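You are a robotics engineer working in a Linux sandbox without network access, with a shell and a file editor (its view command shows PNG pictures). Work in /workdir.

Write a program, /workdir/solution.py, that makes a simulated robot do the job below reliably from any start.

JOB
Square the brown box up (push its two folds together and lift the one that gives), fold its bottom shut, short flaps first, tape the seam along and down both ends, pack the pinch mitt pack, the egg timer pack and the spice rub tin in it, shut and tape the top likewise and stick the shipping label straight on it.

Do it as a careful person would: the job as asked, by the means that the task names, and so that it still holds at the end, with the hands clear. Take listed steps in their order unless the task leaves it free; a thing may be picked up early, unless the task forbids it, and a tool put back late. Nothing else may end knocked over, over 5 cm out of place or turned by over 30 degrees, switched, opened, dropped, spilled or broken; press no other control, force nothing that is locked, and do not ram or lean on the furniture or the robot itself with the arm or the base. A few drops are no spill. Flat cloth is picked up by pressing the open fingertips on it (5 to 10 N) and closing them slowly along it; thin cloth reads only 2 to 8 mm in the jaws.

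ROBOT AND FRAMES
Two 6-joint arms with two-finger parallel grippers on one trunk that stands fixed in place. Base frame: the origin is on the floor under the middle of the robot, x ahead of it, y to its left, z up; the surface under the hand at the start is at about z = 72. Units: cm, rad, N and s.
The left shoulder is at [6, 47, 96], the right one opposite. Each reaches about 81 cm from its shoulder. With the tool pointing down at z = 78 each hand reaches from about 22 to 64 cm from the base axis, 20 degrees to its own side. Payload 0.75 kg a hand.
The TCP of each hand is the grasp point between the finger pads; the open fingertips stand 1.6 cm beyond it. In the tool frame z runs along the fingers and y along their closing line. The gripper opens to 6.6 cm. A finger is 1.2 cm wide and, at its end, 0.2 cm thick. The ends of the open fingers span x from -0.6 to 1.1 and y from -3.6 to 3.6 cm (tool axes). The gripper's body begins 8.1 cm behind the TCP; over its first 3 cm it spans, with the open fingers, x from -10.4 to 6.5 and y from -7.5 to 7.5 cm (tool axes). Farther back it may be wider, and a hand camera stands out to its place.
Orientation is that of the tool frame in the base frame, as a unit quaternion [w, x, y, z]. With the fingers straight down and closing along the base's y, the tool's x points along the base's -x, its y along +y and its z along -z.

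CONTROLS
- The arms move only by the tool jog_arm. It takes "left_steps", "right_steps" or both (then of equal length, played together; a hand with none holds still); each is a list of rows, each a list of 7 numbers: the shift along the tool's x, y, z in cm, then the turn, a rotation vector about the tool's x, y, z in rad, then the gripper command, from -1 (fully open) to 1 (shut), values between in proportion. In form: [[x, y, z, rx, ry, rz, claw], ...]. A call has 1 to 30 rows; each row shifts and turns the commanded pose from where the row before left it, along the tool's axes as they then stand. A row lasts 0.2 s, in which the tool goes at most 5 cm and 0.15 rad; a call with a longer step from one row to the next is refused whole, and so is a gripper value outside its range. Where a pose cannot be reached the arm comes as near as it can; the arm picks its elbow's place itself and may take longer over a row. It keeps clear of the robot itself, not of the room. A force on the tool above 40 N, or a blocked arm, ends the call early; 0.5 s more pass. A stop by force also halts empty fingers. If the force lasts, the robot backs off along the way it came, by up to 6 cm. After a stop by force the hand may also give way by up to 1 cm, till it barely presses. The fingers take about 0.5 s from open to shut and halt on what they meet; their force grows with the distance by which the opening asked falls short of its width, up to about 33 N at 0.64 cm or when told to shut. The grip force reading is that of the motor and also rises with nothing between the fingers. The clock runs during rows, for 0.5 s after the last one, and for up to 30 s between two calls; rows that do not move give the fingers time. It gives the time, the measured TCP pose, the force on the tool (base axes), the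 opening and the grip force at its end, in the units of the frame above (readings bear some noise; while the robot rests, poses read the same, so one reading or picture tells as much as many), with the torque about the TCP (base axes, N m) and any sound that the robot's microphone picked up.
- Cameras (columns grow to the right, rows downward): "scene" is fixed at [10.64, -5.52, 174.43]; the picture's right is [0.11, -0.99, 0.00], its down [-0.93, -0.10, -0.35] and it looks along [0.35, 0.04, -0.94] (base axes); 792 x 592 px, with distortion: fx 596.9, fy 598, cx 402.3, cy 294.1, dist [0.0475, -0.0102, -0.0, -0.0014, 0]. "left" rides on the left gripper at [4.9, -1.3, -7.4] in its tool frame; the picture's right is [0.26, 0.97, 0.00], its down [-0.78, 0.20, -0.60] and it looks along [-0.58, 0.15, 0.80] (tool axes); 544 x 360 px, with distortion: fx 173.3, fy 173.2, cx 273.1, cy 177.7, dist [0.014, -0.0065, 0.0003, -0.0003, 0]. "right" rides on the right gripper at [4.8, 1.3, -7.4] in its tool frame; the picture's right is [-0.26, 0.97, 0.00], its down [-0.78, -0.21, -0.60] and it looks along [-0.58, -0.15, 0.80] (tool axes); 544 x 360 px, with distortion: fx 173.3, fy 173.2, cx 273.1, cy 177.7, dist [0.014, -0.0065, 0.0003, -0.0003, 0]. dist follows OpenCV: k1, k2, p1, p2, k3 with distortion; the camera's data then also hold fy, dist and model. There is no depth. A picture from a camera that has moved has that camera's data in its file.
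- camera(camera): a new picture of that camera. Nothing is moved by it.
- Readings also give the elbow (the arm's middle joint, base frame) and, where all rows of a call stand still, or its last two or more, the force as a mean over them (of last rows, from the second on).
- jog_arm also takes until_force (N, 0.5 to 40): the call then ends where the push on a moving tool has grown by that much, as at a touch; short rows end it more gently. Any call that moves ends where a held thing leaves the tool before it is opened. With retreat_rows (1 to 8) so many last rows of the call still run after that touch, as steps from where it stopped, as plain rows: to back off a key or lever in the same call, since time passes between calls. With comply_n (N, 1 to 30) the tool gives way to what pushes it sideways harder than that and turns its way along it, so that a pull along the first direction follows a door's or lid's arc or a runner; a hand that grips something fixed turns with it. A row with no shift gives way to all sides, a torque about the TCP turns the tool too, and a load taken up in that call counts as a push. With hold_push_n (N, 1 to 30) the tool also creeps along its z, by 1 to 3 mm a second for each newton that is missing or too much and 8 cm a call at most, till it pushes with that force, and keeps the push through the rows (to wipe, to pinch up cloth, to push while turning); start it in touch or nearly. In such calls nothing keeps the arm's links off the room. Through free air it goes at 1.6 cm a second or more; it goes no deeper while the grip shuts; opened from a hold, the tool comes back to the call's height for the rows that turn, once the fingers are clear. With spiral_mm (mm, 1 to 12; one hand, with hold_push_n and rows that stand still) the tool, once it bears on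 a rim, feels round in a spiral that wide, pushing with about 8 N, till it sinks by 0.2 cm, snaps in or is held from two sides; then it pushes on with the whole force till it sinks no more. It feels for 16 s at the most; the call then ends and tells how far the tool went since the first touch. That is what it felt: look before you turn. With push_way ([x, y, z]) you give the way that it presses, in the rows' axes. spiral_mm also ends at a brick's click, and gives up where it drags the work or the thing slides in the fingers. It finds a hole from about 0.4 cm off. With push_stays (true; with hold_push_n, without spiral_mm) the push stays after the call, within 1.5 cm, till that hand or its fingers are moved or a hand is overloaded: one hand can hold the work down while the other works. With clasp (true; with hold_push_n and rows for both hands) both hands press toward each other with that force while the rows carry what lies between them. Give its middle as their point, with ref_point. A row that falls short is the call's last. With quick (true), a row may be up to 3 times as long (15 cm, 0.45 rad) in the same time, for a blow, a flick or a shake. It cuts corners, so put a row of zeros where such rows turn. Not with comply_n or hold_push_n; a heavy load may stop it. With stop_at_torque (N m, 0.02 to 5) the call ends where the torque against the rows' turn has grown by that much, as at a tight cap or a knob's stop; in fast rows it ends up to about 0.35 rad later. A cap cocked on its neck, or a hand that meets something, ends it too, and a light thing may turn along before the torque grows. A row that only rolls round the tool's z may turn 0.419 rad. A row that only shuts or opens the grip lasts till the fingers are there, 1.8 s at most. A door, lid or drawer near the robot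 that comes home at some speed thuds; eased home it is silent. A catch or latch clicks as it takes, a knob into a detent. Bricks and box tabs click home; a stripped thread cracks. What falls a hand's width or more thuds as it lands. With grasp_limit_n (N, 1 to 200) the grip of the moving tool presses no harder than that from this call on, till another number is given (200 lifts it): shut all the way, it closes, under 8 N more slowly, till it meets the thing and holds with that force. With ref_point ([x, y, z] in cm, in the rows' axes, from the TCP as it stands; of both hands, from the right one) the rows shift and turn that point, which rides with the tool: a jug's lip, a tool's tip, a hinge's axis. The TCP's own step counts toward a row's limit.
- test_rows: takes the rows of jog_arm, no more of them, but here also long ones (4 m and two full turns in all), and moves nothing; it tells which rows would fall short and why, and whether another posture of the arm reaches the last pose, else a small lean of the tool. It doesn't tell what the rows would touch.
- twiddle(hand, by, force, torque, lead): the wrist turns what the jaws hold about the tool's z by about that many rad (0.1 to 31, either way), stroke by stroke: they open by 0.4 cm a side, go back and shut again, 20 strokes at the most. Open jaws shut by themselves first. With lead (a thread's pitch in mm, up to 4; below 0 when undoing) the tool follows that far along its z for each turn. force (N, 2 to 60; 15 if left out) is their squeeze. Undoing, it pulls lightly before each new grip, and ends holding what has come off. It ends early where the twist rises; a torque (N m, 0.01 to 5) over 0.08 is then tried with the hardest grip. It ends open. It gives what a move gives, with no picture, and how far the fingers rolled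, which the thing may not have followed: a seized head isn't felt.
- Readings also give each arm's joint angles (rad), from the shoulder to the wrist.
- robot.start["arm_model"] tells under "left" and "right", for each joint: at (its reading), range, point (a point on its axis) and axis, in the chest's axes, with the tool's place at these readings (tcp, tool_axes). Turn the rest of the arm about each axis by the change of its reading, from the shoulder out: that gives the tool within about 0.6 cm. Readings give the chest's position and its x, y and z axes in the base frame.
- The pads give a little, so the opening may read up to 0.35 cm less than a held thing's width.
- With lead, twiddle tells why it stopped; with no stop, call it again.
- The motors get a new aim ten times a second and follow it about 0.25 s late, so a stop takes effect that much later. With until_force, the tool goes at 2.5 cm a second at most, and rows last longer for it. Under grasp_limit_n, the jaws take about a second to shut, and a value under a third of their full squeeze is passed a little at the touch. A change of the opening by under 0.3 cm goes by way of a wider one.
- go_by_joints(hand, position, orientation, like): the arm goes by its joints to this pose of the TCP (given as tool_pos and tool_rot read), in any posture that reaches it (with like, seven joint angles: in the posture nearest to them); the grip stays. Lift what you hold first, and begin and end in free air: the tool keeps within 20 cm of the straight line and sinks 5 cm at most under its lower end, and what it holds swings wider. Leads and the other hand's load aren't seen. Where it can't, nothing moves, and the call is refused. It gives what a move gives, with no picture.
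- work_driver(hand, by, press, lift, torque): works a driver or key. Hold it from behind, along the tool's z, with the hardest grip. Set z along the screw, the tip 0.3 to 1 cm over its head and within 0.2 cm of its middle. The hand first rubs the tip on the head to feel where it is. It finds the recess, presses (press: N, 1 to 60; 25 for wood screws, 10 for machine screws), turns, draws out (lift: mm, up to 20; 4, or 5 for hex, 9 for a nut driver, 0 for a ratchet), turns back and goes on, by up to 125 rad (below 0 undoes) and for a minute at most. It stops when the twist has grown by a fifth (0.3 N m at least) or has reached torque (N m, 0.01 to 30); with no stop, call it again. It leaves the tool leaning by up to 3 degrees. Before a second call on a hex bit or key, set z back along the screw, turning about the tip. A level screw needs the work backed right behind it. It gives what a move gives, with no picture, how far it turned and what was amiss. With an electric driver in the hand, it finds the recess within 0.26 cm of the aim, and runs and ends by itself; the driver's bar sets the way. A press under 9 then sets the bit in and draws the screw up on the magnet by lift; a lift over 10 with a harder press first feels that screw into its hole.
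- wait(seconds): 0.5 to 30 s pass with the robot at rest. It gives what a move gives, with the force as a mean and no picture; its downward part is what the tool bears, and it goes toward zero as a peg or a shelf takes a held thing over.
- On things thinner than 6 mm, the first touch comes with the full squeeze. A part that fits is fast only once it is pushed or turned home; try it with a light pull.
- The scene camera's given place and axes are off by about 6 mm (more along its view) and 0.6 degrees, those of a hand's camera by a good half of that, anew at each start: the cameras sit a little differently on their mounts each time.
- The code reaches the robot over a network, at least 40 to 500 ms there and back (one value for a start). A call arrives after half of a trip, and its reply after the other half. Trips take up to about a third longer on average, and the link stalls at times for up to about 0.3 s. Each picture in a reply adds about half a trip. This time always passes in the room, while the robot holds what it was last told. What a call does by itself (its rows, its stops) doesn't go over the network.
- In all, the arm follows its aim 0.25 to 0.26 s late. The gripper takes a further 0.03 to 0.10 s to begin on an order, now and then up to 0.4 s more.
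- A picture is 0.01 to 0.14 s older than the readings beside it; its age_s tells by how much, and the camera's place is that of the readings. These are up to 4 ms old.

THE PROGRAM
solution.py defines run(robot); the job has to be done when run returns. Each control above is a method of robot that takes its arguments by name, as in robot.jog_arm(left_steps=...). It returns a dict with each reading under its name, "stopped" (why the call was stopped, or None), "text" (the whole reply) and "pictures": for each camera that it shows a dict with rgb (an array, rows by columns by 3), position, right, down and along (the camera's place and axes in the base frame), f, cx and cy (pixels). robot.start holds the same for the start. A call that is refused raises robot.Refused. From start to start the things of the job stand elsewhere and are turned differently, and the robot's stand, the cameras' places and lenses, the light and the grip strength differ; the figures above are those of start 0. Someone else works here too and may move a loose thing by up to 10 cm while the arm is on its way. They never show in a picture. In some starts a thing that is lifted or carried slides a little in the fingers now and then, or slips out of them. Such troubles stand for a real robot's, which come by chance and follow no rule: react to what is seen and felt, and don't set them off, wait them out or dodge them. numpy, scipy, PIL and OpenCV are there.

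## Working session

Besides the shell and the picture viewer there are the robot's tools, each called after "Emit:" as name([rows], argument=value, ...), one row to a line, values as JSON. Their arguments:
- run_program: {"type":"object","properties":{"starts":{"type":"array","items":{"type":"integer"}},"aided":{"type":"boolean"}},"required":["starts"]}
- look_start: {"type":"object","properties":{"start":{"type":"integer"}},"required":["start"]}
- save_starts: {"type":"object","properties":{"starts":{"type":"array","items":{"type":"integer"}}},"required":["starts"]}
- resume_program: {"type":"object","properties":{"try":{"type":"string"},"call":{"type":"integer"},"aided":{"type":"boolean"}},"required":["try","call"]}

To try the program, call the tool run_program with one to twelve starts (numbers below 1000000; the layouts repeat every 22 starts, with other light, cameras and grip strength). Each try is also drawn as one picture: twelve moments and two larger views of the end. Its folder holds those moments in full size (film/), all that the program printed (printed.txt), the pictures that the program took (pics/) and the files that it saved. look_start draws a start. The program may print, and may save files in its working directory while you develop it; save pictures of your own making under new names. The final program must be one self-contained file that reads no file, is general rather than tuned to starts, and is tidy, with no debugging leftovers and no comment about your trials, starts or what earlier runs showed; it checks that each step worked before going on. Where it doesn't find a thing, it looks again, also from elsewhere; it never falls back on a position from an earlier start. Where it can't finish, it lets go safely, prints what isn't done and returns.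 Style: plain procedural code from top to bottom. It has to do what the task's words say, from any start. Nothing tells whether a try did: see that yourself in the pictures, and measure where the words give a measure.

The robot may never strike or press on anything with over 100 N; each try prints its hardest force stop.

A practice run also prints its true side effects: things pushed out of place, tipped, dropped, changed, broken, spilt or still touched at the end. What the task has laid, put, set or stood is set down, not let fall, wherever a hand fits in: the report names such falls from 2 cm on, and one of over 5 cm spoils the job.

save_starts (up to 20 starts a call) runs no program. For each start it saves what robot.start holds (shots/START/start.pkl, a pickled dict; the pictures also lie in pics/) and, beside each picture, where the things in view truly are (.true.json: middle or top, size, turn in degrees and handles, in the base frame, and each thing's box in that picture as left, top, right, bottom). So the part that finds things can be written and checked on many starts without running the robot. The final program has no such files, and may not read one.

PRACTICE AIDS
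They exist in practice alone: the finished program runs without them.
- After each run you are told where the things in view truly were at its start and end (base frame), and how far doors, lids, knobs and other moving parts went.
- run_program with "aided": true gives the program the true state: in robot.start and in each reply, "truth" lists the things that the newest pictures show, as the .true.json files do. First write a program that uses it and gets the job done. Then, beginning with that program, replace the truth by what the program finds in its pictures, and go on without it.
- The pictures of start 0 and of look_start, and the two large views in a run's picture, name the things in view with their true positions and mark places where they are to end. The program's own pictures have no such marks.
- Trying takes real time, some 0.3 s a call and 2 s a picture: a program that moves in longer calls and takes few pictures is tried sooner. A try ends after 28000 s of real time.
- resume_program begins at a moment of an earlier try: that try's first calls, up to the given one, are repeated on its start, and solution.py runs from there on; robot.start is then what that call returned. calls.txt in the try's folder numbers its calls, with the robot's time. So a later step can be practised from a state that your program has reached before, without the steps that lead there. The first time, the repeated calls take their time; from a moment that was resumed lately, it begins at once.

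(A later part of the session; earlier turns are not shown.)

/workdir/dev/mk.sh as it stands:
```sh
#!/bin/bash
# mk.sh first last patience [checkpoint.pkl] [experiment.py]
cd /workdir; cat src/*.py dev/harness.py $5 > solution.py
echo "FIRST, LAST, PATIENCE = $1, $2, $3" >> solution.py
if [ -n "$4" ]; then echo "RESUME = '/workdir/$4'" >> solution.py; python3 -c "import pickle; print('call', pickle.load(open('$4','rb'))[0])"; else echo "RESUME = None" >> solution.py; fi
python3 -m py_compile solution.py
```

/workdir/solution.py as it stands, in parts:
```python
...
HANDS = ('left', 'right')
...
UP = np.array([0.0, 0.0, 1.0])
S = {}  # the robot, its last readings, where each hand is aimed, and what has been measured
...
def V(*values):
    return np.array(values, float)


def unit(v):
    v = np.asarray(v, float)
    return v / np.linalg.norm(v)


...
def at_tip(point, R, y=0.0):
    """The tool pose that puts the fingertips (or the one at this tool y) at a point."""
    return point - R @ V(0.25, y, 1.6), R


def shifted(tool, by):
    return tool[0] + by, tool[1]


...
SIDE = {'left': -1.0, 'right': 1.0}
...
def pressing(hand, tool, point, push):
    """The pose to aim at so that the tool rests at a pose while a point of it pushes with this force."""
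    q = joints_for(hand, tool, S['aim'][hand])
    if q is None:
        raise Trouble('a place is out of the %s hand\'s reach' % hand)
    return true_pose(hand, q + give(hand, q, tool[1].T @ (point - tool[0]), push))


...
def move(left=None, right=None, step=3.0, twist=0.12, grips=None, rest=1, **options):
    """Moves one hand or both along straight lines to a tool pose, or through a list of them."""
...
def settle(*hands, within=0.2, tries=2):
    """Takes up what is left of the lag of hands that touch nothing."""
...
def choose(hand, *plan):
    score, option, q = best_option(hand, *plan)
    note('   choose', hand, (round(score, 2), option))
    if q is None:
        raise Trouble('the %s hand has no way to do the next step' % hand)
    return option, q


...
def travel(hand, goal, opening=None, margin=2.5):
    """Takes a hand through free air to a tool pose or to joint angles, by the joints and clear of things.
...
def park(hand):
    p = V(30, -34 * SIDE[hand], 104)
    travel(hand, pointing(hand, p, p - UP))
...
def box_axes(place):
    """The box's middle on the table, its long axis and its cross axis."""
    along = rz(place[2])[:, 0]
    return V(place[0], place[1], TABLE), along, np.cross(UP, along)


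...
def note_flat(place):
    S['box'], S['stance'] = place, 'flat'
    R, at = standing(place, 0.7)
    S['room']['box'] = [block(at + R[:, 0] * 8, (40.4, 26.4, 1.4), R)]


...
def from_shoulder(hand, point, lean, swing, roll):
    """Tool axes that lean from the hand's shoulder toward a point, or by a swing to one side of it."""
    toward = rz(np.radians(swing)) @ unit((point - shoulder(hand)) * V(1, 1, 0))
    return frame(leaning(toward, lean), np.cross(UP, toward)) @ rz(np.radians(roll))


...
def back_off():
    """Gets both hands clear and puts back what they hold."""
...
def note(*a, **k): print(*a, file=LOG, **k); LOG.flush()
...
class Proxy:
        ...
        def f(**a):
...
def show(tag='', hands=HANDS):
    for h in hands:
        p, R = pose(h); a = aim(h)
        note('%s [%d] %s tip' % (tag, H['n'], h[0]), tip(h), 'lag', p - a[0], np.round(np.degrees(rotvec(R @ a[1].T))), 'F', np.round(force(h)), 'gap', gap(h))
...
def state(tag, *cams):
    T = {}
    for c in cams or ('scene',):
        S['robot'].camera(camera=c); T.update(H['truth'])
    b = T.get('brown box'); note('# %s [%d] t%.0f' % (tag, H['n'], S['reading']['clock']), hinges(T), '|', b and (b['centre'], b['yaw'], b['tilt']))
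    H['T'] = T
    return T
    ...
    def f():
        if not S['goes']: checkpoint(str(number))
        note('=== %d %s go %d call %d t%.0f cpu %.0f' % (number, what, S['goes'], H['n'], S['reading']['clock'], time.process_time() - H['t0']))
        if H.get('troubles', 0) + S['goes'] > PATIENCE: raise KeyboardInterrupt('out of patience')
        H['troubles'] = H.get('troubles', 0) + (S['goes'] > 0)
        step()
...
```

```bash
cd /workdir && grep -h -E "RESULT|TROUBLE" runs/090_start71/log.txt; cat src/20_move.py
```

```text
RESULT (0, 2.5, 0) 6 [0.  0.1 1. ]
RESULT (0, 2.5, 0) 13 [-0.1 -0.1  2. ]
RESULT (0, -2, 0) 6 [-0.1 -0.8  0. ]
RESULT (-2.5, 0, 0) 6 [-2.1  0.   4. ]
RESULT (2.5, 0, 0) 13 [ 1.8  0.3 -7. ]
RESULT (0, -1, 0) 13 [ 0.2 -0.2 -1. ]
RESULT (0, 2.5, 0) 18 [-0.2 -0.5  4. ]
# ---------------------------------------------------------------- motion

def begin(robot):
    S.update({'put back': {}}, robot=robot, reading=robot.start, grip={}, aim={}, sent={}, held={}, weight={}, watcher=None, heard='',
             drift={hand: np.zeros(6) for hand in HANDS}, bias={hand: np.zeros(6) for hand in HANDS},
             casts={'left': [], 'right': [], 'scene': []},
             error={'left': np.zeros(18), 'right': np.zeros(18), 'scene': np.zeros(6)},
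             room={'table': [block((60, 0, TABLE - 10), (200, 300, 20))], 'bench': [block((0, 0, 73), (39, 130, 21))],
                   'leaflet': [block((76, -20, 85), (30, 70, 28))]})
    for hand in HANDS:
        take_stock(hand)
        S['grip'][hand] = 6.6


def read_pose(hand):
    w, x, y, z = S['reading'][hand + '_tool_rot']
    return V(*S['reading'][hand + '_tool_pos']), Rotation.from_quat([x, y, z, w]).as_matrix()


def joints(hand):
    """The measured joint angles, refined by the finer reading of the tool's pose."""
    q = np.delete(S['reading'][hand + '_joint angles'], 2)
    fine = nearest_posture(hand, *read_pose(hand), q)
    return fine if fine is not None and np.abs(fine - q).max() < 0.03 else q


def pose(hand):
    return true_pose(hand, joints(hand))


def aim(hand):
    return true_pose(hand, S['aim'][hand])


def tip(hand, y=0.0):
    p, R = pose(hand)
    return p + R @ V(0.25, y, 1.6)


def gap(hand):
    return S['reading'][hand + '_finger_gap']


def force(hand):
    return V(*S['reading'].get(hand + '_mean force', S['reading'][hand + '_ft_force']))


def between(a, b, share):
    return a[0] + (b[0] - a[0]) * share, a[1] @ rot(rotvec(a[1].T @ b[1]) * share)


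def follow(hand, tools, q):
    """Joint angles along a run of tool poses, or None where the arm cannot keep to it."""
    path = []
    for tool in tools:
        new = joints_for(hand, tool, q)
        if not allowed(new) or np.abs(new - q).max() > 0.9:
            return None
        path.append(new)
        q = new
    return path


def straight(start, ways, step, twist):
    """Rows along straight lines through each hand's waypoints; the hands pass their waypoints together."""
    rows, last = {hand: [] for hand in ways}, dict(start)
    for i in range(max(len(way) for way in ways.values())):
        goal = {hand: way[min(i, len(way) - 1)] for hand, way in ways.items()}
        n = max(max(np.linalg.norm(goal[h][0] - last[h][0]) / step,
                    np.linalg.norm(rotvec(last[h][1].T @ goal[h][1])) / twist) for h in ways)
        n = max(1, int(np.ceil(n - 1e-6)))
        for hand in ways:
            rows[hand] += [between(last[hand], goal[hand], k / n) for k in range(1, n + 1)]
        last = goal
    return rows


def give(hand, q, point, push):
    """How far the joints give way when a point (in tool axes) pushes with this force."""
    def place(q):
        p, R = forward(hand, q)
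        return p + R @ point

    return V(*[(place(q + 1e-3 * e) - place(q)) @ push for e in np.eye(6)]) * 10 / STIFFNESS


def pressing(hand, tool, point, push):
    """The pose to aim at so that the tool rests at a pose while a point of it pushes with this force."""
    q = joints_for(hand, tool, S['aim'][hand])
    if q is None:
        raise Trouble('a place is out of the %s hand\'s reach' % hand)
    return true_pose(hand, q + give(hand, q, tool[1].T @ (point - tool[0]), push))


def order_for(hand, q, drift):
    """The pose to command so that the soft joints come to rest at q, against their weight and friction."""
    def energy(q):
        elbow, wrist, p = arm_points(hand, q)[:3]
        return (0.43 * elbow[2] + 0.24 * wrist[2] + 0.26 * p[2]) / 30

    sag = V(0, 1, 0.88, 1, 1, 0) * V(*[energy(q) - energy(q + 1e-3 * e) for e in np.eye(6)]) / 1e-3
    friction = V(0.1, 0.14 + 0.62 * abs(sag[1]), 0.38, 0.15, 0.16, 0.12)
    load = give(hand, q, *S['weight'][hand]) if hand in S['weight'] else 0
    return forward(hand, q + S['bias'][hand] + load + np.radians(friction * drift - sag))


def take_stock(hand, push=np.zeros(3)):
    """Takes the hand to be aimed where it is, while its fingertips push with this force."""
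    S['aim'][hand], S['bias'][hand] = joints(hand), give(hand, joints(hand), V(0, 0, 1.6), push)
    S['sent'][hand] = order_for(hand, S['aim'][hand], S['drift'][hand])


def orders_along(hand, path):
    """The poses to command along a joint path, and the way that each joint last moved."""
    orders, last, drift = [], S['aim'][hand], S['drift'][hand]
    for q in path:
        drift = np.clip(drift + (q - last) / 0.002, -1, 1)
        orders.append((order_for(hand, q, drift), drift))
        last = q
    return orders


def play(paths, rest=1, **options):
    """Runs joint paths as rows of jog_arm. Returns why it stopped early, or None."""
    count = max(len(path) for path in paths.values()) + rest
    paths = {hand: list(path) + [path[-1]] * (count - len(path)) for hand, path in paths.items()}
    orders = {hand: orders_along(hand, path) for hand, path in paths.items()}
    plan, last = [], S['sent']
    for i in range(count):
        goal = {hand: orders[hand][i][0] for hand in paths}
        parts = straight(last, {hand: [goal[hand]] for hand in paths}, 4.95, 0.149)
        plan += [(i, dict(zip(parts, part))) for part in zip(*parts.values())]
        last = goal
    size = int(np.ceil(len(plan) / np.ceil(len(plan) / 30)))
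    for first in range(0, len(plan), size):
        part, rows = plan[first:first + size], {}
        lines = {hand: [S['sent'][hand]] + [goal[hand] for _, goal in part] for hand in paths}
        for hand, line in lines.items():
            claw = float(np.clip(1 - S['grip'][hand] / 3.3, -1, 1))
            rows[hand + '_steps'] = [[*map(float, R0.T @ (p - p0)), *map(float, rotvec(R0.T @ R)), claw]
                                     for (p0, R0), (p, R) in zip(line, line[1:])]
        S['reading'] = S['robot'].jog_arm(**rows, **options)
        S['heard'] += ''.join(line for line in S['reading']['text'].splitlines() if line.startswith('heard'))
        stopped = S['reading']['stopped']
        if 'out of reach' in S['reading']['text']:
            stopped = stopped or 'fell short'
        for hand, line in lines.items():
            if stopped:
                S['drift'][hand] = np.zeros(6)
                take_stock(hand)
            else:
                S['sent'][hand], S['drift'][hand] = line[-1], orders[hand][part[-1][0]][1]
                S['aim'][hand] = nearest_posture(hand, *forward(hand, paths[hand][part[-1][0]]), joints(hand))
        if stopped:
            return stopped
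    return None


def move(left=None, right=None, step=3.0, twist=0.12, grips=None, rest=1, **options):
    """Moves one hand or both along straight lines to a tool pose, or through a list of them."""
    S['grip'].update(grips or {})
    ways = {hand: way if isinstance(way, list) else [way]
            for hand, way in (('left', left), ('right', right)) if way is not None}
    for hand in grips or {}:
        ways.setdefault(hand, [aim(hand)])
    rows = straight({hand: aim(hand) for hand in ways}, ways, step, twist)
    paths = {hand: follow(hand, rows[hand], S['aim'][hand]) for hand in ways}
    for hand in ways:
        if paths[hand] is None:
            raise Trouble('the %s hand cannot follow its way' % hand)
    stopped = play(paths, rest, **options)
    if stopped and not options:
        raise Trouble('a move was stopped: %s' % stopped)
    return stopped


def set_grip(hand, opening, rest=3, **options):
    S['grip'][hand] = opening
    return play({hand: [S['aim'][hand]]}, rest, **options)


def joint_line(hand, start, goal):
    """Evenly spaced joint angles from start to goal, no row longer than jog_arm takes."""
    fine = [forward(hand, start + (goal - start) * k / 12) for k in range(13)]
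    need = max(max(np.linalg.norm(b[0] - a[0]) / 4.2, np.linalg.norm(rotvec(a[1].T @ b[1])) / 0.135)
               for a, b in zip(fine, fine[1:]))
    n = int(max(12 * need, np.abs(goal - start).max() / 0.2)) + 1
    return [start + (goal - start) * k / n for k in range(1, n + 1)]


def run_joints(hand, path):
    """Runs one hand's joint path; a stretch where the wrist is nearly straight is left to go_by_joints."""
    bends = np.abs([q[4] for q in path])
    straight_wrist = np.flatnonzero(bends < 0.3)
    if not len(straight_wrist):
        return play({hand: path})
    first = straight_wrist[0]
    last = min([i for i in range(first, len(path)) if bends[i] >= 0.3] + [len(path) - 1])
    stopped = play({hand: path[:first] or [S['aim'][hand]]}, rest=0)
    if stopped:
        return stopped
    (p, R), drift = orders_along(hand, path[first:last + 1])[-1]
    S['reading'] = S['robot'].go_by_joints(hand=hand, position=p.tolist(), like=np.insert(path[last], 2, 0).tolist(),
                                           orientation=np.roll(Rotation.from_matrix(R).as_quat(), 1).tolist())
    S['aim'][hand], S['sent'][hand], S['drift'][hand] = path[last], (p, R), drift
    if S['reading']['stopped']:
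        take_stock(hand)
        return S['reading']['stopped']
    return run_joints(hand, path[last + 1:]) if path[last + 1:] else None


def settle(*hands, within=0.2, tries=2):
    """Takes up what is left of the lag of hands that touch nothing."""
    goals = {hand: aim(hand) for hand in hands}
    for _ in range(tries):
        off = [hand for hand, (p, R) in goals.items()
               if np.linalg.norm(p - pose(hand)[0]) > within or np.linalg.norm(rotvec(R @ pose(hand)[1].T)) > 0.015]
        for hand in off:
            take_stock(hand)
        if not off:
            return
        move(**{hand: goals[hand] for hand in off}, step=1.5)


def bear_up(*hands, gain=0.8, reach=3.3):
    """Commands each hand farther on by what its load has held it back, up to a reach that limits the force."""
    for hand in hands:
        q = S['aim'][hand]
        bias = S['bias'][hand] + gain * (q - joints(hand))
        arm = np.linalg.norm((aim(hand)[0] - shoulder(hand))[:2])
        most = V(reach / arm, 0.0, 0.0, 0.02, 0.0, 0.02)
        S['bias'][hand] = np.clip(bias, -most, most)


def relax(*hands):
    for hand in hands:
        S['bias'][hand] = np.zeros(6)


def forget_load(hand):
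    for record in ('held', 'weight', 'put back'):
        S[record].pop(hand, None)


def check_grip(hand, what, least, most):
    if not least < gap(hand) < most:
        raise Trouble('the %s is not properly in the %s hand' % (what, hand))


def touch(hand, by, newtons=6.0, step=0.4):
    """Shifts a hand slowly until it meets something. Tells whether it did."""
    return move(**{hand: shifted(aim(hand), by)}, step=step, until_force=newtons) is not None
```

```bash
cd /workdir && cat runs/090_start71/log.txt | cut -c1-200 | head -60; grep -n STIFFNESS src/10_geo.py; cat dev/harness.py
```

```text
# now [48] t84 bbf:0 btf:0 bw:178 fbf:0 lbf:0 lw:2 | ([39.8, -8.2, 72.2], -87.0, 0)
# now [51] t84 bbf:0 btf:0 bw:178 fbf:0 lbf:0 lw:2 | ([39.8, -8.2, 72.2], -87.0, 0)
   choose left (np.float64(1.0), (0, 12, 0, 0))
   choose right (np.float64(0.96), (0, 45, 0, 0))
     unmoved flat box 0.74 0.74 [0. 0. 0.]
dragged [62] l tip [39.78  4.76 72.23] lag [-0.06  0.02  0.04] [-0. -0. -0.] F [ 12. -14.  -8.] gap 0.01
dragged [62] r tip [ 40.98 -24.55  73.88] lag [0.54 0.27 0.68] [ 1. -2. -0.] F [-9. -8. 20.] gap 0.0
# now [70] t112 bbf:0 btf:0 bw:178 fbf:0 lbf:-0 lw:2 | ([39.8, -8.1, 72.2], -86.0, 0)
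RESULT (0, 2.5, 0) 6 [0.  0.1 1. ]
# now [73] t112 bbf:0 btf:0 bw:178 fbf:0 lbf:-0 lw:2 | ([39.8, -8.1, 72.2], -86.0, 0)
   choose left (np.float64(1.0), (0, 12, 0, 0))
   choose right (np.float64(0.94), (0, 45, 0, 0))
     unmoved flat box 0.75 0.75 [0. 0. 0.]
dragged [84] l tip [40.03  5.23 72.16] lag [ 0.01 -0.91  1.06] [-2. -1. -0.] F [ 10. -15.  -3.] gap 0.01
dragged [84] r tip [ 41.11 -24.31  73.89] lag [ 1.12 -0.19  1.14] [ 1. -2. -1.] F [-10. -11.  25.] gap 0.0
# now [92] t142 bbf:0 btf:0 bw:178 fbf:0 lbf:-0 lw:2 | ([39.7, -8.2, 72.2], -84.0, 0)
RESULT (0, 2.5, 0) 13 [-0.1 -0.1  2. ]
# now [95] t142 bbf:0 btf:0 bw:178 fbf:0 lbf:-0 lw:2 | ([39.7, -8.2, 72.2], -84.0, 0)
   choose left (np.float64(1.0), (0, 12, 0, 0))
   choose right (np.float64(0.98), (0, 45, 0, 0))
     unmoved flat box 0.75 0.75 [0. 0. 0.]
dragged [104] l tip [38.79 -0.87 73.03] lag [0.89 0.35 0.57] [-0. -1.  1.] F [-9. 16.  7.] gap 0.01
dragged [104] r tip [ 42.42 -29.98  74.03] lag [0.56 0.69 0.98] [ 1. -2.  1.] F [5. 5. 1.] gap 0.0
# now [112] t168 bbf:0 btf:0 bw:178 fbf:0 ftf:0 lbf:-0 lw:2 | ([39.6, -9.0, 72.2], -84.0, 0)
RESULT (0, -2, 0) 6 [-0.1 -0.8  0. ]
# now [115] t168 bbf:0 btf:0 bw:178 fbf:0 ftf:0 lbf:-0 lw:2 | ([39.6, -9.0, 72.2], -84.0, 0)
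   choose left (np.float64(1.0), (0, 12, 0, 0))
   choose right (np.float64(1.0), (0, 45, 0, 0))
     unmoved flat box 0.76 0.76 [0. 0. 0.]
dragged [126] l tip [35.72 -0.01 73.03] lag [ 0.86 -0.08  0.82] [-1. -1.  0.] F [ 11. -14.  -3.] gap 0.01
dragged [126] r tip [ 39.53 -28.34  74.02] lag [0.85 0.22 1.02] [ 1. -2. -1.] F [8. 2. 1.] gap 0.0
# now [134] t198 bbf:0 btf:0 bw:178 fbf:0 ftf:0 lbf:-0 lw:2 | ([37.5, -9.0, 72.2], -80.0, 0)
RESULT (-2.5, 0, 0) 6 [-2.1  0.   4. ]
# now [137] t198 bbf:0 btf:0 bw:178 fbf:0 ftf:0 lbf:-0 lw:2 | ([37.5, -9.0, 72.2], -80.0, 0)
   choose left (np.float64(1.0), (0, 12, 0, 0))
   choose right (np.float64(0.92), (0, 45, 0, 0))
     unmoved flat box 0.71 0.71 [0. 0. 0.]
dragged [148] l tip [39.35  1.06 72.9 ] lag [-1.07 -1.51  1.26] [-1. -0. -1.] F [-14.  11.  16.] gap 0.01
dragged [148] r tip [ 44.59 -28.74  73.98] lag [0.97 0.58 1.08] [ 1. -2.  0.] F [-5. -1. 16.] gap 0.0
# now [156] t228 bbf:0 btf:0 bw:178 fbf:0 ftf:0 lbf:-0 lw:2 | ([39.3, -8.7, 72.2], -87.0, 0)
RESULT (2.5, 0, 0) 13 [ 1.8  0.3 -7. ]
# now [159] t228 bbf:0 btf:0 bw:178 fbf:0 ftf:0 lbf:-0 lw:2 | ([39.3, -8.7, 72.2], -87.0, 0)
   choose left (np.float64(1.0), (0, 12, 0, 0))
   choose right (np.float64(1.0), (0, 45, 0, 0))
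     unmoved flat box 0.75 0.75 [0. 0. 0.]
dragged [170] l tip [38.81  0.05 72.95] lag [1.97 1.04 1.25] [-0. -0.  2.] F [-10.  22.  18.] gap 0.01
dragged [170] r tip [ 41.47 -30.69  73.96] lag [1.14 0.58 1.47] [ 1. -3.  0.] F [ 3.  3. 10.] gap 0.0
# now [178] t258 bbf:0 btf:0 bw:178 fbf:0 ftf:0 lbf:-0 lw:2 | ([39.5, -8.9, 72.2], -88.0, 0)
RESULT (0, -1, 0) 13 [ 0.2 -0.2 -1. ]
# now [181] t258 bbf:0 btf:0 bw:178 fbf:0 ftf:0 lbf:-0 lw:2 | ([39.5, -8.9, 72.2], -88.0, 0)
   choose left (np.float64(1.0), (0, 12, 0, 0))
   choose right (np.float64(1.0), (0, 45, 0, 0))
     unmoved flat box 0.75 0.75 [0. 0. 0.]
dragged [191] l tip [40.16  4.33 72.14] lag [-0.17 -2.    1.88] [-2. -1. -1.] F [  9. -16.   2.] gap 0.01
dragged [191] r tip [ 39.88 -24.51  73.89] lag [1.32 0.1  1.38] [ 2. -3. -1.] F [-12. -12.  31.] gap 0.0
# now [199] t287 bbf:0 btf:0 bw:178 fbf:0 ftf:0 lbf:-0 lw:2 | ([39.3, -9.4, 72.2], -84.0, 0)
RESULT (0, 2.5, 0) 18 [-0.2 -0.5  4. ]
Traceback (most recent call last):
  File "solution.py", line 2560, in run
    if 'experiment' in globals(): experiment()
90:STIFFNESS = V(60, 280, 320, 80, 300, 9)  # N m per rad


# ======== development harness ========
import pickle, sys, traceback, time
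np.set_printoptions(precision=2, suppress=True, linewidth=170)
LOG = open('log.txt', 'w'); H = dict(n=0, pic=0, truth={}, all={}, t0=time.process_time())
def note(*a, **k): print(*a, file=LOG, **k); LOG.flush()
def bare(): return {k: v for k, v in S.items() if k not in ('robot', 'reading', 'pictures', 'put back')}
class Proxy:
    def __init__(s, r): s.r = r; s.start = r.start; s.Refused = r.Refused
    def __getattr__(s, k):
        def f(**a):
            r = getattr(s.r, k)(**a); H['n'] += 1
            if r.get('truth'): H['truth'] = {t['name']: t for t in r['truth']}
            if k == 'camera':
                H['pic'] = H['n']; H['last'] = r['pictures'][a['camera']]; H['all'].update({n: dict(t, call=H['n']) for n, t in H['truth'].items()})
                pic = dict(H['last'], rgb=cv2.imencode('.png', H['last']['rgb'])[1]) if 0 else {x: y for x, y in H['last'].items() if x != 'rgb'}
                pickle.dump((pic, H['truth'], {x: y for x, y in S['reading'].items() if x not in ('pictures', 'text', 'truth')}, S['error'], bare()), open('%04d_%s.pkl' % (H['n'], a['camera']), 'wb'))
                cv2.imwrite('%04d_%s.png' % (H['n'], a['camera']), H['last']['rgb'][:, :, ::-1])
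            else:
                x = [l for l in r['text'].split('\n') if not l.startswith(('clock', 'left_', 'right_', 'chest', 'left joints', 'right joints', 'truth', 'stops so'))]
                if x: note('   call', H['n'], [l[:200] for l in x])
            return r
        return f
def show(tag='', hands=HANDS):
    for h in hands:
        p, R = pose(h); a = aim(h)
        note('%s [%d] %s tip' % (tag, H['n'], h[0]), tip(h), 'lag', p - a[0], np.round(np.degrees(rotvec(R @ a[1].T))), 'F', np.round(force(h)), 'gap', gap(h))
def tight(hand, slack, G):
    x = {k: V(*v).round(1).tolist() for k, v in G.items() if min(v) < 0.8}
    if x or slack < -0.5: note('   tight', hand, round(slack, 1), x, traceback.extract_stack()[-3].name)
def hinges(T): return ' '.join('%s:%.0f' % (''.join(w[0] for w in n.split()[2:]), t['now']) for n, t in sorted(T.items()) if 'now' in t)
def state(tag, *cams):
    T = {}
    for c in cams or ('scene',):
        S['robot'].camera(camera=c); T.update(H['truth'])
    b = T.get('brown box'); note('# %s [%d] t%.0f' % (tag, H['n'], S['reading']['clock']), hinges(T), '|', b and (b['centre'], b['yaw'], b['tilt']))
    H['T'] = T
    return T
def th(tag): state(tag); show(tag)
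TRUE_NAMES = {'tray': 'prize tray', 'gun': 'red tape gun', 'label': 'shipping label', 'leaflet': 'box leaflet', 'flat': 'brown box'}
def true_place(name, T, place):
    if name == 'box':
        g = lambda n: V(*T['brown box' + n]['centre']) if 'brown box' + n in T else None
        l, r, b, f = g(' left wall'), g(' right wall'), g(' back wall'), g('')
        ends, sides = l is not None and r is not None, b is not None and f is not None
        if ends and abs(l[2] - r[2]) < 9: c, d = (l + r) / 2, r - l; a = np.arctan2(d[1], d[0])
        elif sides: c, d = (b + f) / 2, b - f; a = np.arctan2(d[1], d[0]) + np.pi / 2
        else: return None
        return V(c[0], c[1], place[2] + wrap(2 * (a - place[2])) / 2)
    t = T.get(TRUE_NAMES.get(name, name))
    if t: return V(*t['centre'][:2], place[2] + wrap(4 * (np.radians(t['yaw']) - place[2])) / 4)
def told(name, place, *scores):
    T = {n: t for n, t in H['all'].items() if t['call'] > H['n'] - 7}; true = true_place(name, T, place)
    deg = lambda p: np.r_[p[:2], np.degrees(p[2])]
    note('   saw [%d]' % H['n'], name, deg(place), np.degrees(place[3:]).round() if name == 'box' else '', 'ERR', true is not None and deg(place[:3] - true), V(*scores), hinges(T) if name == 'box' else '')
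def peek():
    middle, along, across = box_axes(S['box']); top = RIMS[S['stance']]
    for hand, sign in (('right', 1), ('left', -1)):
        def way(o):
            out, lat, ang, lean = o
            x = rz(np.radians(ang)) @ along * sign
            z = leaning(-x, lean)
            return [(middle + along * sign * out + across * lat + UP * (top + 5), frame(z, np.cross(z, x)))]
        opts = [(out, lat * -SIDE[hand], ang * sign * -SIDE[hand], lean) for out in ((18, 16, 14) if sign > 0 else (13, 11)) for lat in (4, 9) for ang in (20, 45) for lean in (0, -15, 15)]
        try:
            o, q = choose(hand, way, opts, (), 6.6); travel(hand, q, 6.6); look(hand); note('   peek', hand, H['n']); park(hand)
        except Trouble as e: note('   peek failed', hand, e)
def checkpoint(name):
    pickle.dump((H['n'], bare(), sorted(S['put back'])), open('cp_%s.pkl' % name, 'wb')); note('CHECKPOINT', name, H['n'])
def logged(number, what, step):
    def f():
        if not S['goes']: checkpoint(str(number))
        note('=== %d %s go %d call %d t%.0f cpu %.0f' % (number, what, S['goes'], H['n'], S['reading']['clock'], time.process_time() - H['t0']))
        if H.get('troubles', 0) + S['goes'] > PATIENCE: raise KeyboardInterrupt('out of patience')
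        H['troubles'] = H.get('troubles', 0) + (S['goes'] > 0)
        step()
    return f
_run, _begin = run, begin
def run(robot):
    global STEPS, begin
    _begin(Proxy(robot)); begin = lambda robot: None
    STEPS = [(what, logged(i, what, step)) for i, (what, step) in enumerate(STEPS)][FIRST:LAST + 1]
    if RESUME:
        H['n'], d, back = pickle.load(open(RESUME, 'rb')); S.update(d)
        if 'right' in back: S['put back']['right'] = lay_gun
    try:
        if 'experiment' in globals(): experiment()
        _run(robot); checkpoint(str(LAST + 1))
    except BaseException:
        note(traceback.format_exc())
    note('END call %d t%.0f cpu %.0f' % (H['n'], S['reading']['clock'], time.process_time() - H['t0']))
```

```bash
cd /workdir && sed -n 44,75p runs/090_start71/calls.txt | cut -c1-420
```

```text
44 80.6 s camera
45 83.5 s jog_arm
46 83.7 s camera
47 84.0 s camera
48 84.3 s camera
49 84.6 s camera
50 84.9 s camera
51 85.2 s camera
52 88.5 s jog_arm
53 90.4 s jog_arm
54 92.3 s go_by_joints
55 92.5 s camera
56 92.9 s camera
57 93.2 s camera
58 95.0 s jog_arm
59 96.1 s jog_arm
60 97.3 s jog_arm
61 99.0 s jog_arm
62 101.7 s jog_arm
63 104.0 s jog_arm
64 107.1 s jog_arm
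65 108.1 s jog_arm
66 110.0 s go_by_joints
67 112.1 s jog_arm
68 112.3 s camera
69 112.6 s camera
70 112.9 s camera
71 113.2 s camera
72 113.5 s camera
73 113.8 s camera
74 117.2 s jog_arm
75 119.1 s jog_arm
```

```bash
cd /workdir && cat dev/drags.py | head -30; python3 dev/drags.py 080 081 082 083 084 085 086 2>&1 | cut -c1-170 | tail -70
```

```text
import re,glob,sys,numpy as np
def nums(s): return np.array([float(x) for x in re.findall(r'-?\d+\.?\d*',s)])
for d in sorted(f for r in sys.argv[1:] for f in glob.glob('runs/%s_start*/log.txt'%r)):
    t=open(d).read(); out=[]
    for m in re.finditer(r'saw \[\d+\] flat (\[.*?\]).*\n\s+berth (\[.*?\]).*\n.*, \((.*)\)\)\n.*, \((.*)\)\)\n.*\n(?:.*heard.*\n)?dragged.*lag (\[.*?\]).*\ndragged.*lag (\[.*?\]).*\n(?:.*heard.*\n)?(?=\s+saw \[\d+\] flat (\[.*?\]))',t):
        a,g,b=nums(m[1]),nums(m[2]),nums(m[7]); g[2]=np.degrees(g[2]); n=np.ceil(np.linalg.norm((g-a)*[1,1,np.pi/180])/8); c=(g-a)/n
        def pt(p,u): return p[:2]+u*np.array([np.cos(np.radians(p[2])),np.sin(np.radians(p[2]))])
        s=''
        for u in (-10,19):
            cm=pt(a+c,u)-pt(a,u); ac=pt(b,u)-pt(a,u); s+=' (%.1f,%.1f)>(%.1f,%.1f)'%(*cm,*ac)
        out.append(s+' z%.1f/%.1f L%s'%(nums(m[5])[2],nums(m[6])[2],m[3].replace(' ','')))
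    for o in out[:3]: print(d.split('/')[1].replace('_start',':'),o)
080:3  (0.9,0.8)>(2.2,1.3) (-1.7,0.2)>(-1.5,0.4) z0.5/0.6 L0,12,0,0
081:10  (9.9,3.3)>(10.1,3.3) (0.6,0.7)>(0.9,0.7) z0.7/0.4 L4,25,0,-60
081:13  (-2.4,1.0)>(-3.1,0.8) (5.4,-1.0)>(5.5,-1.3) z1.0/0.5 L-4,25,0,0
081:20  (4.6,5.4)>(3.3,1.7) (-0.5,4.0)>(-1.2,0.3) z0.8/0.4 L9,45,0,0
081:20  (2.9,4.5)>(2.0,0.8) (0.1,4.0)>(-0.6,0.4) z0.9/0.4 L4,45,0,0
081:20  (2.0,4.1)>(1.5,0.8) (0.4,3.9)>(-0.5,0.7) z0.8/0.5 L0,45,0,-60
081:3  (2.9,1.8)>(3.4,1.8) (0.3,1.1)>(0.4,1.1) z0.6/0.3 L0,25,0,0
081:9  (-3.0,0.3)>(-3.6,-0.1) (-6.8,0.0)>(-5.5,-0.3) z0.6/0.4 L0,25,0,0
081:9  (0.6,0.4)>(2.0,0.7) (-1.3,0.3)>(-1.1,0.6) z0.4/0.3 L0,25,0,0
081:9  (-1.4,-0.3)>(-2.1,-0.6) (-0.2,-0.3)>(0.0,-0.6) z0.5/0.4 L0,25,0,0
082:10  (9.9,3.3)>(10.0,3.2) (0.6,0.7)>(0.8,0.6) z0.7/0.3 L4,25,0,-60
082:13  (-2.4,1.0)>(-2.9,1.0) (5.4,-1.0)>(5.7,-1.1) z1.0/0.5 L-4,25,0,0
082:20  (4.6,5.4)>(3.2,1.7) (-0.5,4.0)>(-1.2,0.4) z0.8/0.4 L9,45,0,0
082:20  (3.0,4.5)>(2.0,0.7) (0.1,4.0)>(-0.6,0.3) z0.9/0.5 L4,45,0,0
082:20  (2.0,4.1)>(0.0,1.0) (0.4,3.9)>(0.0,1.0) z0.8/0.5 L0,45,0,-60
082:3  (2.0,-0.0)>(2.7,0.5) (-3.7,-1.2)>(-0.8,-0.4) z0.5/1.1 L0,25,0,0
082:3  (-0.6,0.5)>(-0.4,0.4) (-2.9,0.2)>(-2.0,0.2) z0.9/0.6 L0,25,0,0
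082:3  (-0.2,2.0)>(0.6,-0.0) (-1.4,1.8)>(-0.0,-0.1) z0.2/0.7 L0,25,0,0
082:9  (-0.9,0.3)>(-1.2,0.2) (-4.8,0.1)>(-4.1,-0.1) z0.6/0.3 L0,25,0,0
083:29  (-2.5,1.8)>(-2.4,1.3) (-7.1,1.4)>(-4.2,1.1) z1.1/0.4 L0,12,0,0
083:31  (-2.8,-2.2)>(-2.6,-2.2) (-3.9,-2.3)>(-2.9,-2.2) z0.9/0.6 L0,25,0,0
083:34  (-3.6,-1.6)>(-3.6,-1.5) (-3.3,-1.6)>(-3.0,-1.5) z0.7/0.6 L0,25,0,0
083:36  (6.1,0.7)>(6.6,0.8) (0.2,-1.2)>(-1.4,-1.6) z1.1/0.8 L0,35,25,-60
083:42  (4.9,5.6)>(2.8,1.6) (-0.3,4.1)>(-0.8,0.4) z0.9/0.5 L9,45,0,0
083:42  (3.5,4.7)>(2.6,1.1) (0.1,4.1)>(-0.9,0.4) z0.9/0.5 L4,45,0,0
083:42  (2.2,4.1)>(1.7,1.3) (0.5,3.9)>(-0.4,1.1) z0.8/0.6 L0,45,0,-60
084:110  (-6.1,-0.3)>(-6.2,-0.5) (1.3,-1.2)>(1.8,-1.5) z0.9/0.3 L0,25,0,0
084:114  (-0.5,-0.0)>(-0.3,-0.1) (2.4,-0.2)>(0.5,-0.1) z1.0/0.6 L0,12,0,0
084:31  (0.2,0.8)>(1.4,0.9) (-3.7,0.6)>(-2.7,0.6) z1.1/0.6 L0,25,0,0
084:36  (6.2,0.7)>(6.7,0.9) (0.2,-1.2)>(-1.5,-1.5) z1.1/0.8 L0,35,25,-60
084:42  (4.9,5.6)>(2.8,1.8) (-0.3,4.1)>(-0.8,0.6) z0.9/0.5 L9,45,0,0
084:42  (3.5,4.6)>(2.6,1.1) (0.1,4.0)>(-0.9,0.5) z1.0/0.5 L4,45,0,0
084:42  (2.2,4.0)>(1.5,0.4) (0.5,3.8)>(-0.3,0.2) z1.0/0.6 L4,45,0,0
085:45  (2.4,-0.0)>(2.6,0.0) (1.4,-0.2)>(1.6,-0.2) z0.7/0.6 L0,12,0,0
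085:48  (-2.0,0.6)>(-2.2,0.4) (0.8,0.5)>(0.7,0.3) z0.8/0.4 L0,12,0,0
085:49  (-1.3,0.4)>(-0.9,0.3) (-2.8,0.4)>(-2.2,0.2) z1.0/0.8 L0,12,0,0
085:53  (0.8,1.3)>(1.9,1.4) (-3.2,1.0)>(-2.9,1.1) z1.3/0.6 L0,25,0,0
085:59  (-1.1,2.7)>(-0.3,0.1) (-0.9,2.7)>(0.1,0.1) z0.3/0.6 L-4,25,0,0
085:59  (-0.8,2.7)>(-0.2,0.1) (-1.0,2.6)>(0.1,0.1) z0.4/0.6 L-4,25,0,0
085:61  (3.6,1.4)>(4.2,1.7) (-9.2,-1.6)>(-1.4,-0.4) z0.8/0.9 L0,25,0,0
085:61  (1.4,0.7)>(2.4,1.0) (-5.8,-0.2)>(-5.3,0.1) z0.8/0.9 L0,25,0,0
085:64  (4.7,5.5)>(3.1,1.8) (-0.5,4.0)>(-1.1,0.5) z1.1/0.6 L9,45,0,0
085:64  (3.2,4.5)>(2.1,1.0) (0.0,4.0)>(-0.8,0.5) z1.2/0.6 L4,45,0,0
085:64  (2.1,3.9)>(1.9,0.6) (0.4,3.8)>(-0.6,0.4) z1.0/0.7 L0,45,0,-60
085:65  (-11.1,4.3)>(-10.5,4.3) (1.2,1.6)>(3.2,1.5) z0.9/0.6 L-9,25,0,-60
086:66  (-5.5,0.3)>(-5.8,0.0) (1.8,-0.7)>(1.9,-0.9) z1.1/0.2 L0,25,0,0
086:69  (2.1,0.5)>(2.4,0.4) (-3.6,-0.6)>(-2.5,-0.7) z1.2/0.7 L0,25,0,0
086:70  (-0.3,-0.4)>(-0.3,-0.1) (2.7,-0.5)>(1.8,-0.2) z0.4/0.5 L0,12,0,0
086:71  (0.6,1.9)>(0.3,0.1) (-1.0,1.9)>(0.1,0.1) z0.6/0.9 L0,12,0,0
086:71  (0.3,1.8)>(-0.1,-0.4) (-1.0,1.8)>(0.3,-0.4) z0.4/0.8 L0,12,0,0
086:71  (-1.6,0.2)>(-1.5,0.1) (-3.3,0.2)>(0.1,0.2) z0.8/1.0 L0,12,0,0
086:73  (-2.8,1.6)>(-2.5,1.4) (-7.4,1.2)>(-6.0,1.0) z0.8/0.6 L0,12,0,0
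086:76  (10.0,3.1)>(10.1,3.5) (0.6,0.5)>(-0.3,0.8) z0.6/0.5 L4,25,0,-60
086:78  (-5.5,-1.0)>(-5.1,-1.0) (-4.9,-1.0)>(-4.1,-1.0) z1.1/0.7 L0,25,0,0
086:79  (-2.8,0.7)>(-2.8,0.4) (5.1,-1.3)>(1.9,-1.1) z1.3/0.5 L-4,25,0,0
086:79  (-2.0,0.3)>(-1.9,0.0) (1.2,-0.2)>(1.3,-0.5) z1.5/0.5 L0,25,0,0
086:83  (2.3,2.4)>(2.7,2.0) (-7.7,-0.5)>(-1.5,0.3) z1.0/1.1 L0,25,0,0
086:83  (-0.5,0.4)>(-0.4,0.3) (-6.2,-0.7)>(-5.1,-0.8) z1.2/0.9 L0,25,0,0
086:86  (5.1,4.9)>(2.9,1.9) (-0.2,3.3)>(-0.9,0.7) z0.3/0.5 L9,45,0,0
086:86  (3.7,3.8)>(2.2,1.0) (0.2,3.2)>(-0.8,0.4) z0.4/0.5 L9,45,0,0
086:86  (5.2,6.5)>(-0.6,0.0) (1.1,6.2)>(0.9,0.3) z0.1/0.5 L0,35,0,-60
```

```bash
cd /workdir && cat src/25_plan.py; sed -n 1,154p src/10_geo.py
```

```text
# ---------------------------------------------------------------- keeping clear of things

def hand_points(hand, opening):
    """Points on the outside of the gripper, in tool axes."""
    half = opening / 2
    one_side = [(x + (x_base - x) * t, half + thick * t, 1.6 - 7.1 * t) for t in (0, 0.25, 0.5, 0.75, 1)
                for x, x_base in ((-0.35, -2.3), (0.85, 3.3)) for thick in (0, 2.2)]
    one_side += [(-2, 7.5, -8.1), (2, 7.5, -8.1), (-2, 7.5, -11), (2, 7.5, -11), (-2, 3.7, -8.1), (2, 3.7, -8.1),
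                (4.5, 3, -10.5), (-10.4, 2.2, -11.8), (-8.5, 2.2, -10), (-6, 2.2, -12), (-7.5, 2.2, -15.5),
                (3, 3, -15), (-3, 3, -15), (3, 3.5, -21), (-3, 3.5, -21)]
    lens = [(x, SIDE[hand] * y, z) for x, y, z in ((6.5, 1.3, -8), (5, 1.3, -6.9), (5.5, 2.6, -8), (5.5, 0, -8))]
    return np.vstack([one_side, V(*one_side) * V(1, -1, 1), lens])


def arm_cloud(hand, q, opening=None):
    """Points on the gripper, on what it holds and under the forearm."""
    elbow, wrist = arm_points(hand, q)[:2]
    p, R = true_pose(hand, q)
    points = hand_points(hand, S['grip'][hand] if opening is None else opening)
    points = np.vstack([points, S['held'].get(hand, np.zeros((0, 3)))])
    return np.vstack([points @ R.T + p, [elbow + (wrist - elbow) * t - 3.5 * UP for t in (0.3, 0.55, 0.8)]])


def block(middle, size, R=np.eye(3)):
    return V(*middle), R, V(*size) / 2


def clearance(points, blocks):
    """The least distance of any point from any block; below zero where one is inside."""
    least = np.inf
    for middle, R, half in blocks:
        d = np.abs((points - middle) @ R) - half
        least = min(least, (np.linalg.norm(np.maximum(d, 0), axis=1) + np.minimum(d.max(1), 0)).min())
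    return least


def room(without=()):
    return [one for name, blocks in S['room'].items() if name not in without for one in blocks]


def other_arm(hand):
    """Blocks around the other hand and its forearm."""
    other = HANDS[hand == 'left']
    elbow, wrist, p, R = arm_points(other, S['aim'][other])
    blocks = [block(p + R @ V(0.3, 0, -3), (5, S['grip'][other] + 4, 9), R), block(p + R @ V(1.5, 0, -9.5), (9, 15, 4), R),
              block(p + R @ V(-3.5, 0, -13), (14, 6, 6), R), block(p + R @ V(0, 0, -19), (7, 7, 8), R),
              block((elbow + wrist) / 2, (7, 7, 30), frame(wrist - elbow, np.cross(UP, wrist - elbow)))]
    if other in S['held']:
        low, high = S['held'][other].min(0), S['held'][other].max(0)
        blocks.append(block(p + R @ (low + high) / 2, high - low, R))
    return blocks


def pointing(hand, p, target, roll=0.0):
    """Joint angles that put the tool at p, pointing at a target, with this angle of the last joint."""
    z = unit(target - p)
    for q in sorted(postures(hand, p, frame(z, V(0.3, 1, 0.1))), key=lambda q: abs(q[3])):
        q[5] = roll
        if allowed(q, 0.1):
            return q
    return None


def raised(hand, q, by):
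    p, R = true_pose(hand, q)
    back = unit((shoulder(hand) - p) * V(1, 1, 0))
    for draw in (0, 0.5, 1):
        up = joints_for(hand, (p + (UP + draw * back) * by, R), q)
        if allowed(up):
            return up
    return q


def ease(hand, way, blocks=(), opening=None):
    """How easily an arm follows a list of tool poses (below 0: not at all), and from which joint angles."""
    rows = [way[0]] + straight({hand: way[0]}, {hand: way}, 3.0, 0.12)[hand]
    best = (-np.inf, None)
    for q in joints_for(hand, way[0]):
        path = follow(hand, rows, q)
        if path is not None:
            path = np.array(path)
            spare = np.minimum(path - Q_LOW, Q_HIGH - path).min(0)
            score = min(1, np.abs(path[:, 4]).min() / 0.45, spare.min() / 0.2, (path[:, 2].min() - CRANK) / 0.4)
            if blocks:
                score = min(score, clearance(np.vstack([arm_cloud(hand, q, opening) for q in path]), blocks) / 2)
            best = max(best, (score - 0.02 * np.abs(path[:, 3]).mean(), q), key=lambda entry: entry[0])
    return best


def best_option(hand, way_for, options, without=(), opening=None):
    """The ease of the option whose way the arm follows best, that option, and the joint angles to begin from."""
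    best, blocks = (0, None, None), room(without)
    for option in options:
        score, q = ease(hand, way_for(option), blocks, opening)
        if score > best[0] + (0.05 if best[2] is not None else 0):
            best = score, option, q
        if score > 0.9:
            break
    return best


def choose(hand, *plan):
    score, option, q = best_option(hand, *plan)
    note('   choose', hand, (round(score, 2), option))
    if q is None:
        raise Trouble('the %s hand has no way to do the next step' % hand)
    return option, q


def both(way):
    """The arguments of move for a function that gives each hand's way."""
    return {hand: way(hand) for hand in HANDS}


def from_above(tool, height=9):
    return [shifted(tool, UP * height), tool]


def travel(hand, goal, opening=None, margin=2.5):
    """Takes a hand through free air to a tool pose or to joint angles, by the joints and clear of things.

    If the other hand has only been taking a picture, it gets out of the way first.
    """
    watcher, S['watcher'] = S['watcher'], None
    if watcher not in (None, hand):
        park(watcher)
    if opening is not None and hand not in S['held']:
        S['grip'][hand] = opening
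    start, obstacles = S['aim'][hand], [*S['room'].values(), other_arm(hand)]
    goals = joints_for(hand, goal) if isinstance(goal, tuple) else [goal] * (goal is not None)
    if not goals:
        raise Trouble('a place is out of the %s hand\'s reach' % hand)
    end = min(goals, key=lambda q: np.abs(q - start).sum() + abs(q[3]))

    def gaps(path):
        cloud = np.vstack([arm_cloud(hand, q) for q in path])
        return V(*[clearance(cloud, blocks) for blocks in obstacles])

    need = np.minimum(margin, gaps([start, end]) - 0.3)
    routes = [[]] + [[raised(hand, start, by), raised(hand, end, by)] for by in (5, 10, 18)]
    for x, y, z in ((32, 22, 106), (30, 36, 108), (32, 28, 116)):
        p = V(x, -y * SIDE[hand], z)
        via = pointing(hand, p, p - UP, (start[5] + end[5]) / 2)
        if via is not None:
            routes += [[via], [raised(hand, start, 10), via, raised(hand, end, 10)]]
    best = (-np.inf, None)
    for route in routes:
        stops = [start] + route + [end]
        path = [q for a, b in zip(stops, stops[1:]) for q in joint_line(hand, a, b)]
        best = max(best, ((gaps(path) - need).min(), path), key=lambda entry: entry[0])
        if best[0] >= 0:
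            break
    tight(hand, best[0], dict(zip([*S['room'], 'arm'], zip(gaps([end]), gaps(best[1])))))
    if (gaps(best[1]) < np.minimum(need, 0.5) - 0.7).any():
        raise Trouble('the %s hand finds no free way' % hand)
    if run_joints(hand, best[1]) and run_joints(hand, joint_line(hand, S['aim'][hand], end)):
        raise Trouble('the %s hand was stopped on its way' % hand)


def park(hand):
    p = V(30, -34 * SIDE[hand], 104)
    travel(hand, pointing(hand, p, p - UP))
import itertools

import cv2
import numpy as np
from scipy.optimize import least_squares
from scipy.spatial.transform import Rotation

HANDS = ('left', 'right')
TABLE = 72.0
UP = np.array([0.0, 0.0, 1.0])
S = {}  # the robot, its last readings, where each hand is aimed, and what has been measured


class Trouble(Exception):
    """A step that could not be done."""


# ---------------------------------------------------------------- geometry

def V(*values):
    return np.array(values, float)


def unit(v):
    v = np.asarray(v, float)
    return v / np.linalg.norm(v)


def cosd(degrees):
    return np.cos(np.radians(degrees))


def sind(degrees):
    return np.sin(np.radians(degrees))


def wrap(angle):
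    return (angle + np.pi) % (2 * np.pi) - np.pi


def rot(vector):
    return cv2.Rodrigues(np.asarray(vector, float))[0]


def rotvec(R):
    return Rotation.from_matrix(R).as_rotvec()


def turn(axis, degrees):
    return rot(unit(axis) * np.radians(degrees))


def rz(a):
    c, s = np.cos(a), np.sin(a)
    return np.array([[c, -s, 0], [s, c, 0], [0, 0, 1]])


def ry(a):
    c, s = np.cos(a), np.sin(a)
    return np.array([[c, 0, s], [0, 1, 0], [-s, 0, c]])


def frame(z, y):
    """Tool axes with the fingers along z, closing as nearly as can be along y."""
    z = unit(z)
    y = unit(y - z * np.dot(y, z))
    return np.column_stack([np.cross(y, z), y, z])


def leaning(toward, degrees):
    """The direction straight down, tilted toward a level direction."""
    return -UP * cosd(degrees) + unit(toward) * sind(degrees)


def at_tip(point, R, y=0.0):
    """The tool pose that puts the fingertips (or the one at this tool y) at a point."""
    return point - R @ V(0.25, y, 1.6), R


def shifted(tool, by):
    return tool[0] + by, tool[1]


# ---------------------------------------------------------------- arm kinematics

SIDE = {'left': -1.0, 'right': 1.0}
UPPER, FORE, HAND, CRANK = 30.59, 30.0, 19.97, 0.1974
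Q_LOW = V(-3.0, -1.75, 0.15, -3.0, -1.78, -3.0)
Q_HIGH = V(3.0, 1.18, 3.0, 3.0, 2.14, 3.0)
STIFFNESS = V(60, 280, 320, 80, 300, 9)  # N m per rad


def shoulder(hand):
    return V(6, -47 * SIDE[hand], 96)


def arm_points(hand, q):
    """Elbow, wrist, TCP and tool axes at these joint angles."""
    s = SIDE[hand]
    waist = rz(s * q[0])
    elbow = shoulder(hand) + waist @ ry(q[1] + CRANK)[:, 2] * UPPER
    forearm = waist @ ry(q[1] + q[2])
    wrist = elbow + forearm[:, 2] * FORE
    R = forearm @ rz(s * q[3]) @ ry(q[4]) @ rz(s * q[5])
    return elbow, wrist, wrist + R[:, 2] * HAND, R


def forward(hand, q):
    return arm_points(hand, q)[2:]


def postures(hand, p, R):
    """Both elbow-up sets of joint angles for a tool pose; none if it is out of reach."""
    s = SIDE[hand]
    w = p - R[:, 2] * HAND - shoulder(hand)
    d = np.linalg.norm(w)
    if not 5 < d < UPPER + FORE - 0.02:
        return []
    heading, lean = np.arctan2(w[1], w[0]), np.arctan2(np.hypot(w[0], w[1]), w[2])
    a = np.arccos((UPPER ** 2 + d * d - FORE ** 2) / (2 * UPPER * d))
    b = np.arccos((FORE ** 2 + d * d - UPPER ** 2) / (2 * FORE * d))
    M = (rz(heading) @ ry(lean + b)).T @ R
    bend = np.arccos(np.clip(M[2, 2], -1, 1))
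    u, v = np.arctan2(M[1, 2], M[0, 2]), np.arctan2(M[2, 1], -M[2, 0])
    return [V(s * heading, lean - a - CRANK, a + b + CRANK, s * wrap(u + flip), sign * bend, s * wrap(v + flip))
            for flip, sign in ((0, 1), (np.pi, -1))]


def nearest_posture(hand, p, R, near):
    found = [near + wrap(q - near) for q in postures(hand, p, R)]
    return min(found, key=lambda q: np.abs(q - near).sum()) if found else None


def allowed(q, margin=0.0):
    return q is not None and bool((q > Q_LOW + margin).all() and (q < Q_HIGH - margin).all())


def true_pose(hand, q, error=None):
    """Where the tool really is at these joint readings. The error: joint offsets, shift, turn, camera mount."""
    error = S['error'][hand] if error is None else error
    p, R = forward(hand, q + error[:6])
    return p + error[6:9], rot(error[9:12]) @ R


def joints_for(hand, tool, near=None):
    """The joint readings that really put the tool at a pose: those next to near, or else all allowed ones."""
    error = S['error'][hand]
    p, R = tool[0] - error[6:9], rot(-error[9:12]) @ tool[1]
    if near is None:
        return [q - error[:6] for q in postures(hand, p, R) if allowed(q - error[:6])]
    q = nearest_posture(hand, p, R, near + error[:6])
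    return None if q is None else q - error[:6]
```

```bash
cd /workdir && cat > dev/e61.py <<'EOF'
def drag2(place, goal, spots, leans, rolls=(0,0), bulge=0, N=6):
    hands=[h for h,s in zip(HANDS,spots) if s is not None]
    ways={}
    for hand,u,lean,roll in zip(HANDS,spots,leans,rolls):
        if u is None: continue
        def way(style):
            pts=[]
            for k in range(7):
                middle, along, across = box_axes(place + (goal - place) * k / 6)
                pts.append(middle + along * u + across * (bulge*(1-abs(k/3-1))) + UP * (1.35 + 0.2 * SIDE[hand]))
            R = from_shoulder(hand, pts[3], lean, 0, roll)
            return [at_tip(spot, R) for spot in [pts[0] + UP * 5] + pts + [pts[-1] + UP * 5]]
        style,q=choose(hand, way, [0], ['table','box'], 0)
        ways[hand]=way(0); travel(hand,q,0)
    def B(f): return {h:f(h) for h in hands}
    move(**B(lambda hand: shifted(ways[hand][1], UP * 0.8)), step=1.5)
    settle(*hands)
    def pressed(hand, i, drag):
        tool=ways[hand][i]; pull=unit(ways[hand][max(i,2)][0]-ways[hand][max(i,2)-1][0])
        return pressing(hand, tool, tool[0] + tool[1][:, 2] * 1.6, (pull * drag / 6 - UP) * N)
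    move(**B(lambda hand: pressed(hand, 1, 0)), step=0.5)
    move(**B(lambda hand: [pressed(hand, i, 3) for i in range(1,8)]), step=0.8, rest=2)
    show('dragged',hands)
    move(**B(lambda hand: [ways[hand][-2], ways[hand][-1]]), step=1)
def experiment():
    S.setdefault('casts',{'left':[],'right':[],'scene':[]}); S['heard']=''
    def true():
        T=state('now','scene','left','right'); b=T.get('brown box'); return V(*b['centre'][:2],np.radians(b['yaw']))
    off=S['box'][:3]-true()
    for by,kw in (((0,2.5,0),dict(spots=(-4,None),leans=(25,45))),
                  ((0,-2.5,0),dict(spots=(-4,None),leans=(25,45))),
                  ((0,2.5,0),dict(spots=(None,10),leans=(25,45))),
                  ((0,-2.5,0),dict(spots=(None,10),leans=(25,45))),
                  ((0,2.5,0),dict(spots=(None,10),leans=(25,20))),
                  ((0,-2.5,0),dict(spots=(-4,None),leans=(45,45),rolls=(60,0))),
                  ((0,2.5,0),dict(spots=(-7,19),leans=(25,45),bulge=3)),
                  ((0,-2.5,0),dict(spots=(-7,19),leans=(25,45),bulge=3)),
                  ((0,2.5,0),dict(spots=(-7,19),leans=(25,45))),
                  ):
        a=true(); place=a+off; note_flat(place)
        try: drag2(place,place+by,**kw)
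        except Trouble as e: note('TROUBLE',e); back_off()
        for h in HANDS: park(h)
        note('RESULT',by,kw,(true()-a)*V(1,1,57.3))
    raise KeyboardInterrupt
EOF
tail -3 solution.py; dev/mk.sh 2 2 0 runs/086_start71/cp_2.pkl dev/e61.py
```

```text
    raise KeyboardInterrupt
FIRST, LAST, PATIENCE = 2, 2, 5
RESUME = '/workdir/runs/086_start71/cp_2.pkl'
call 45
```

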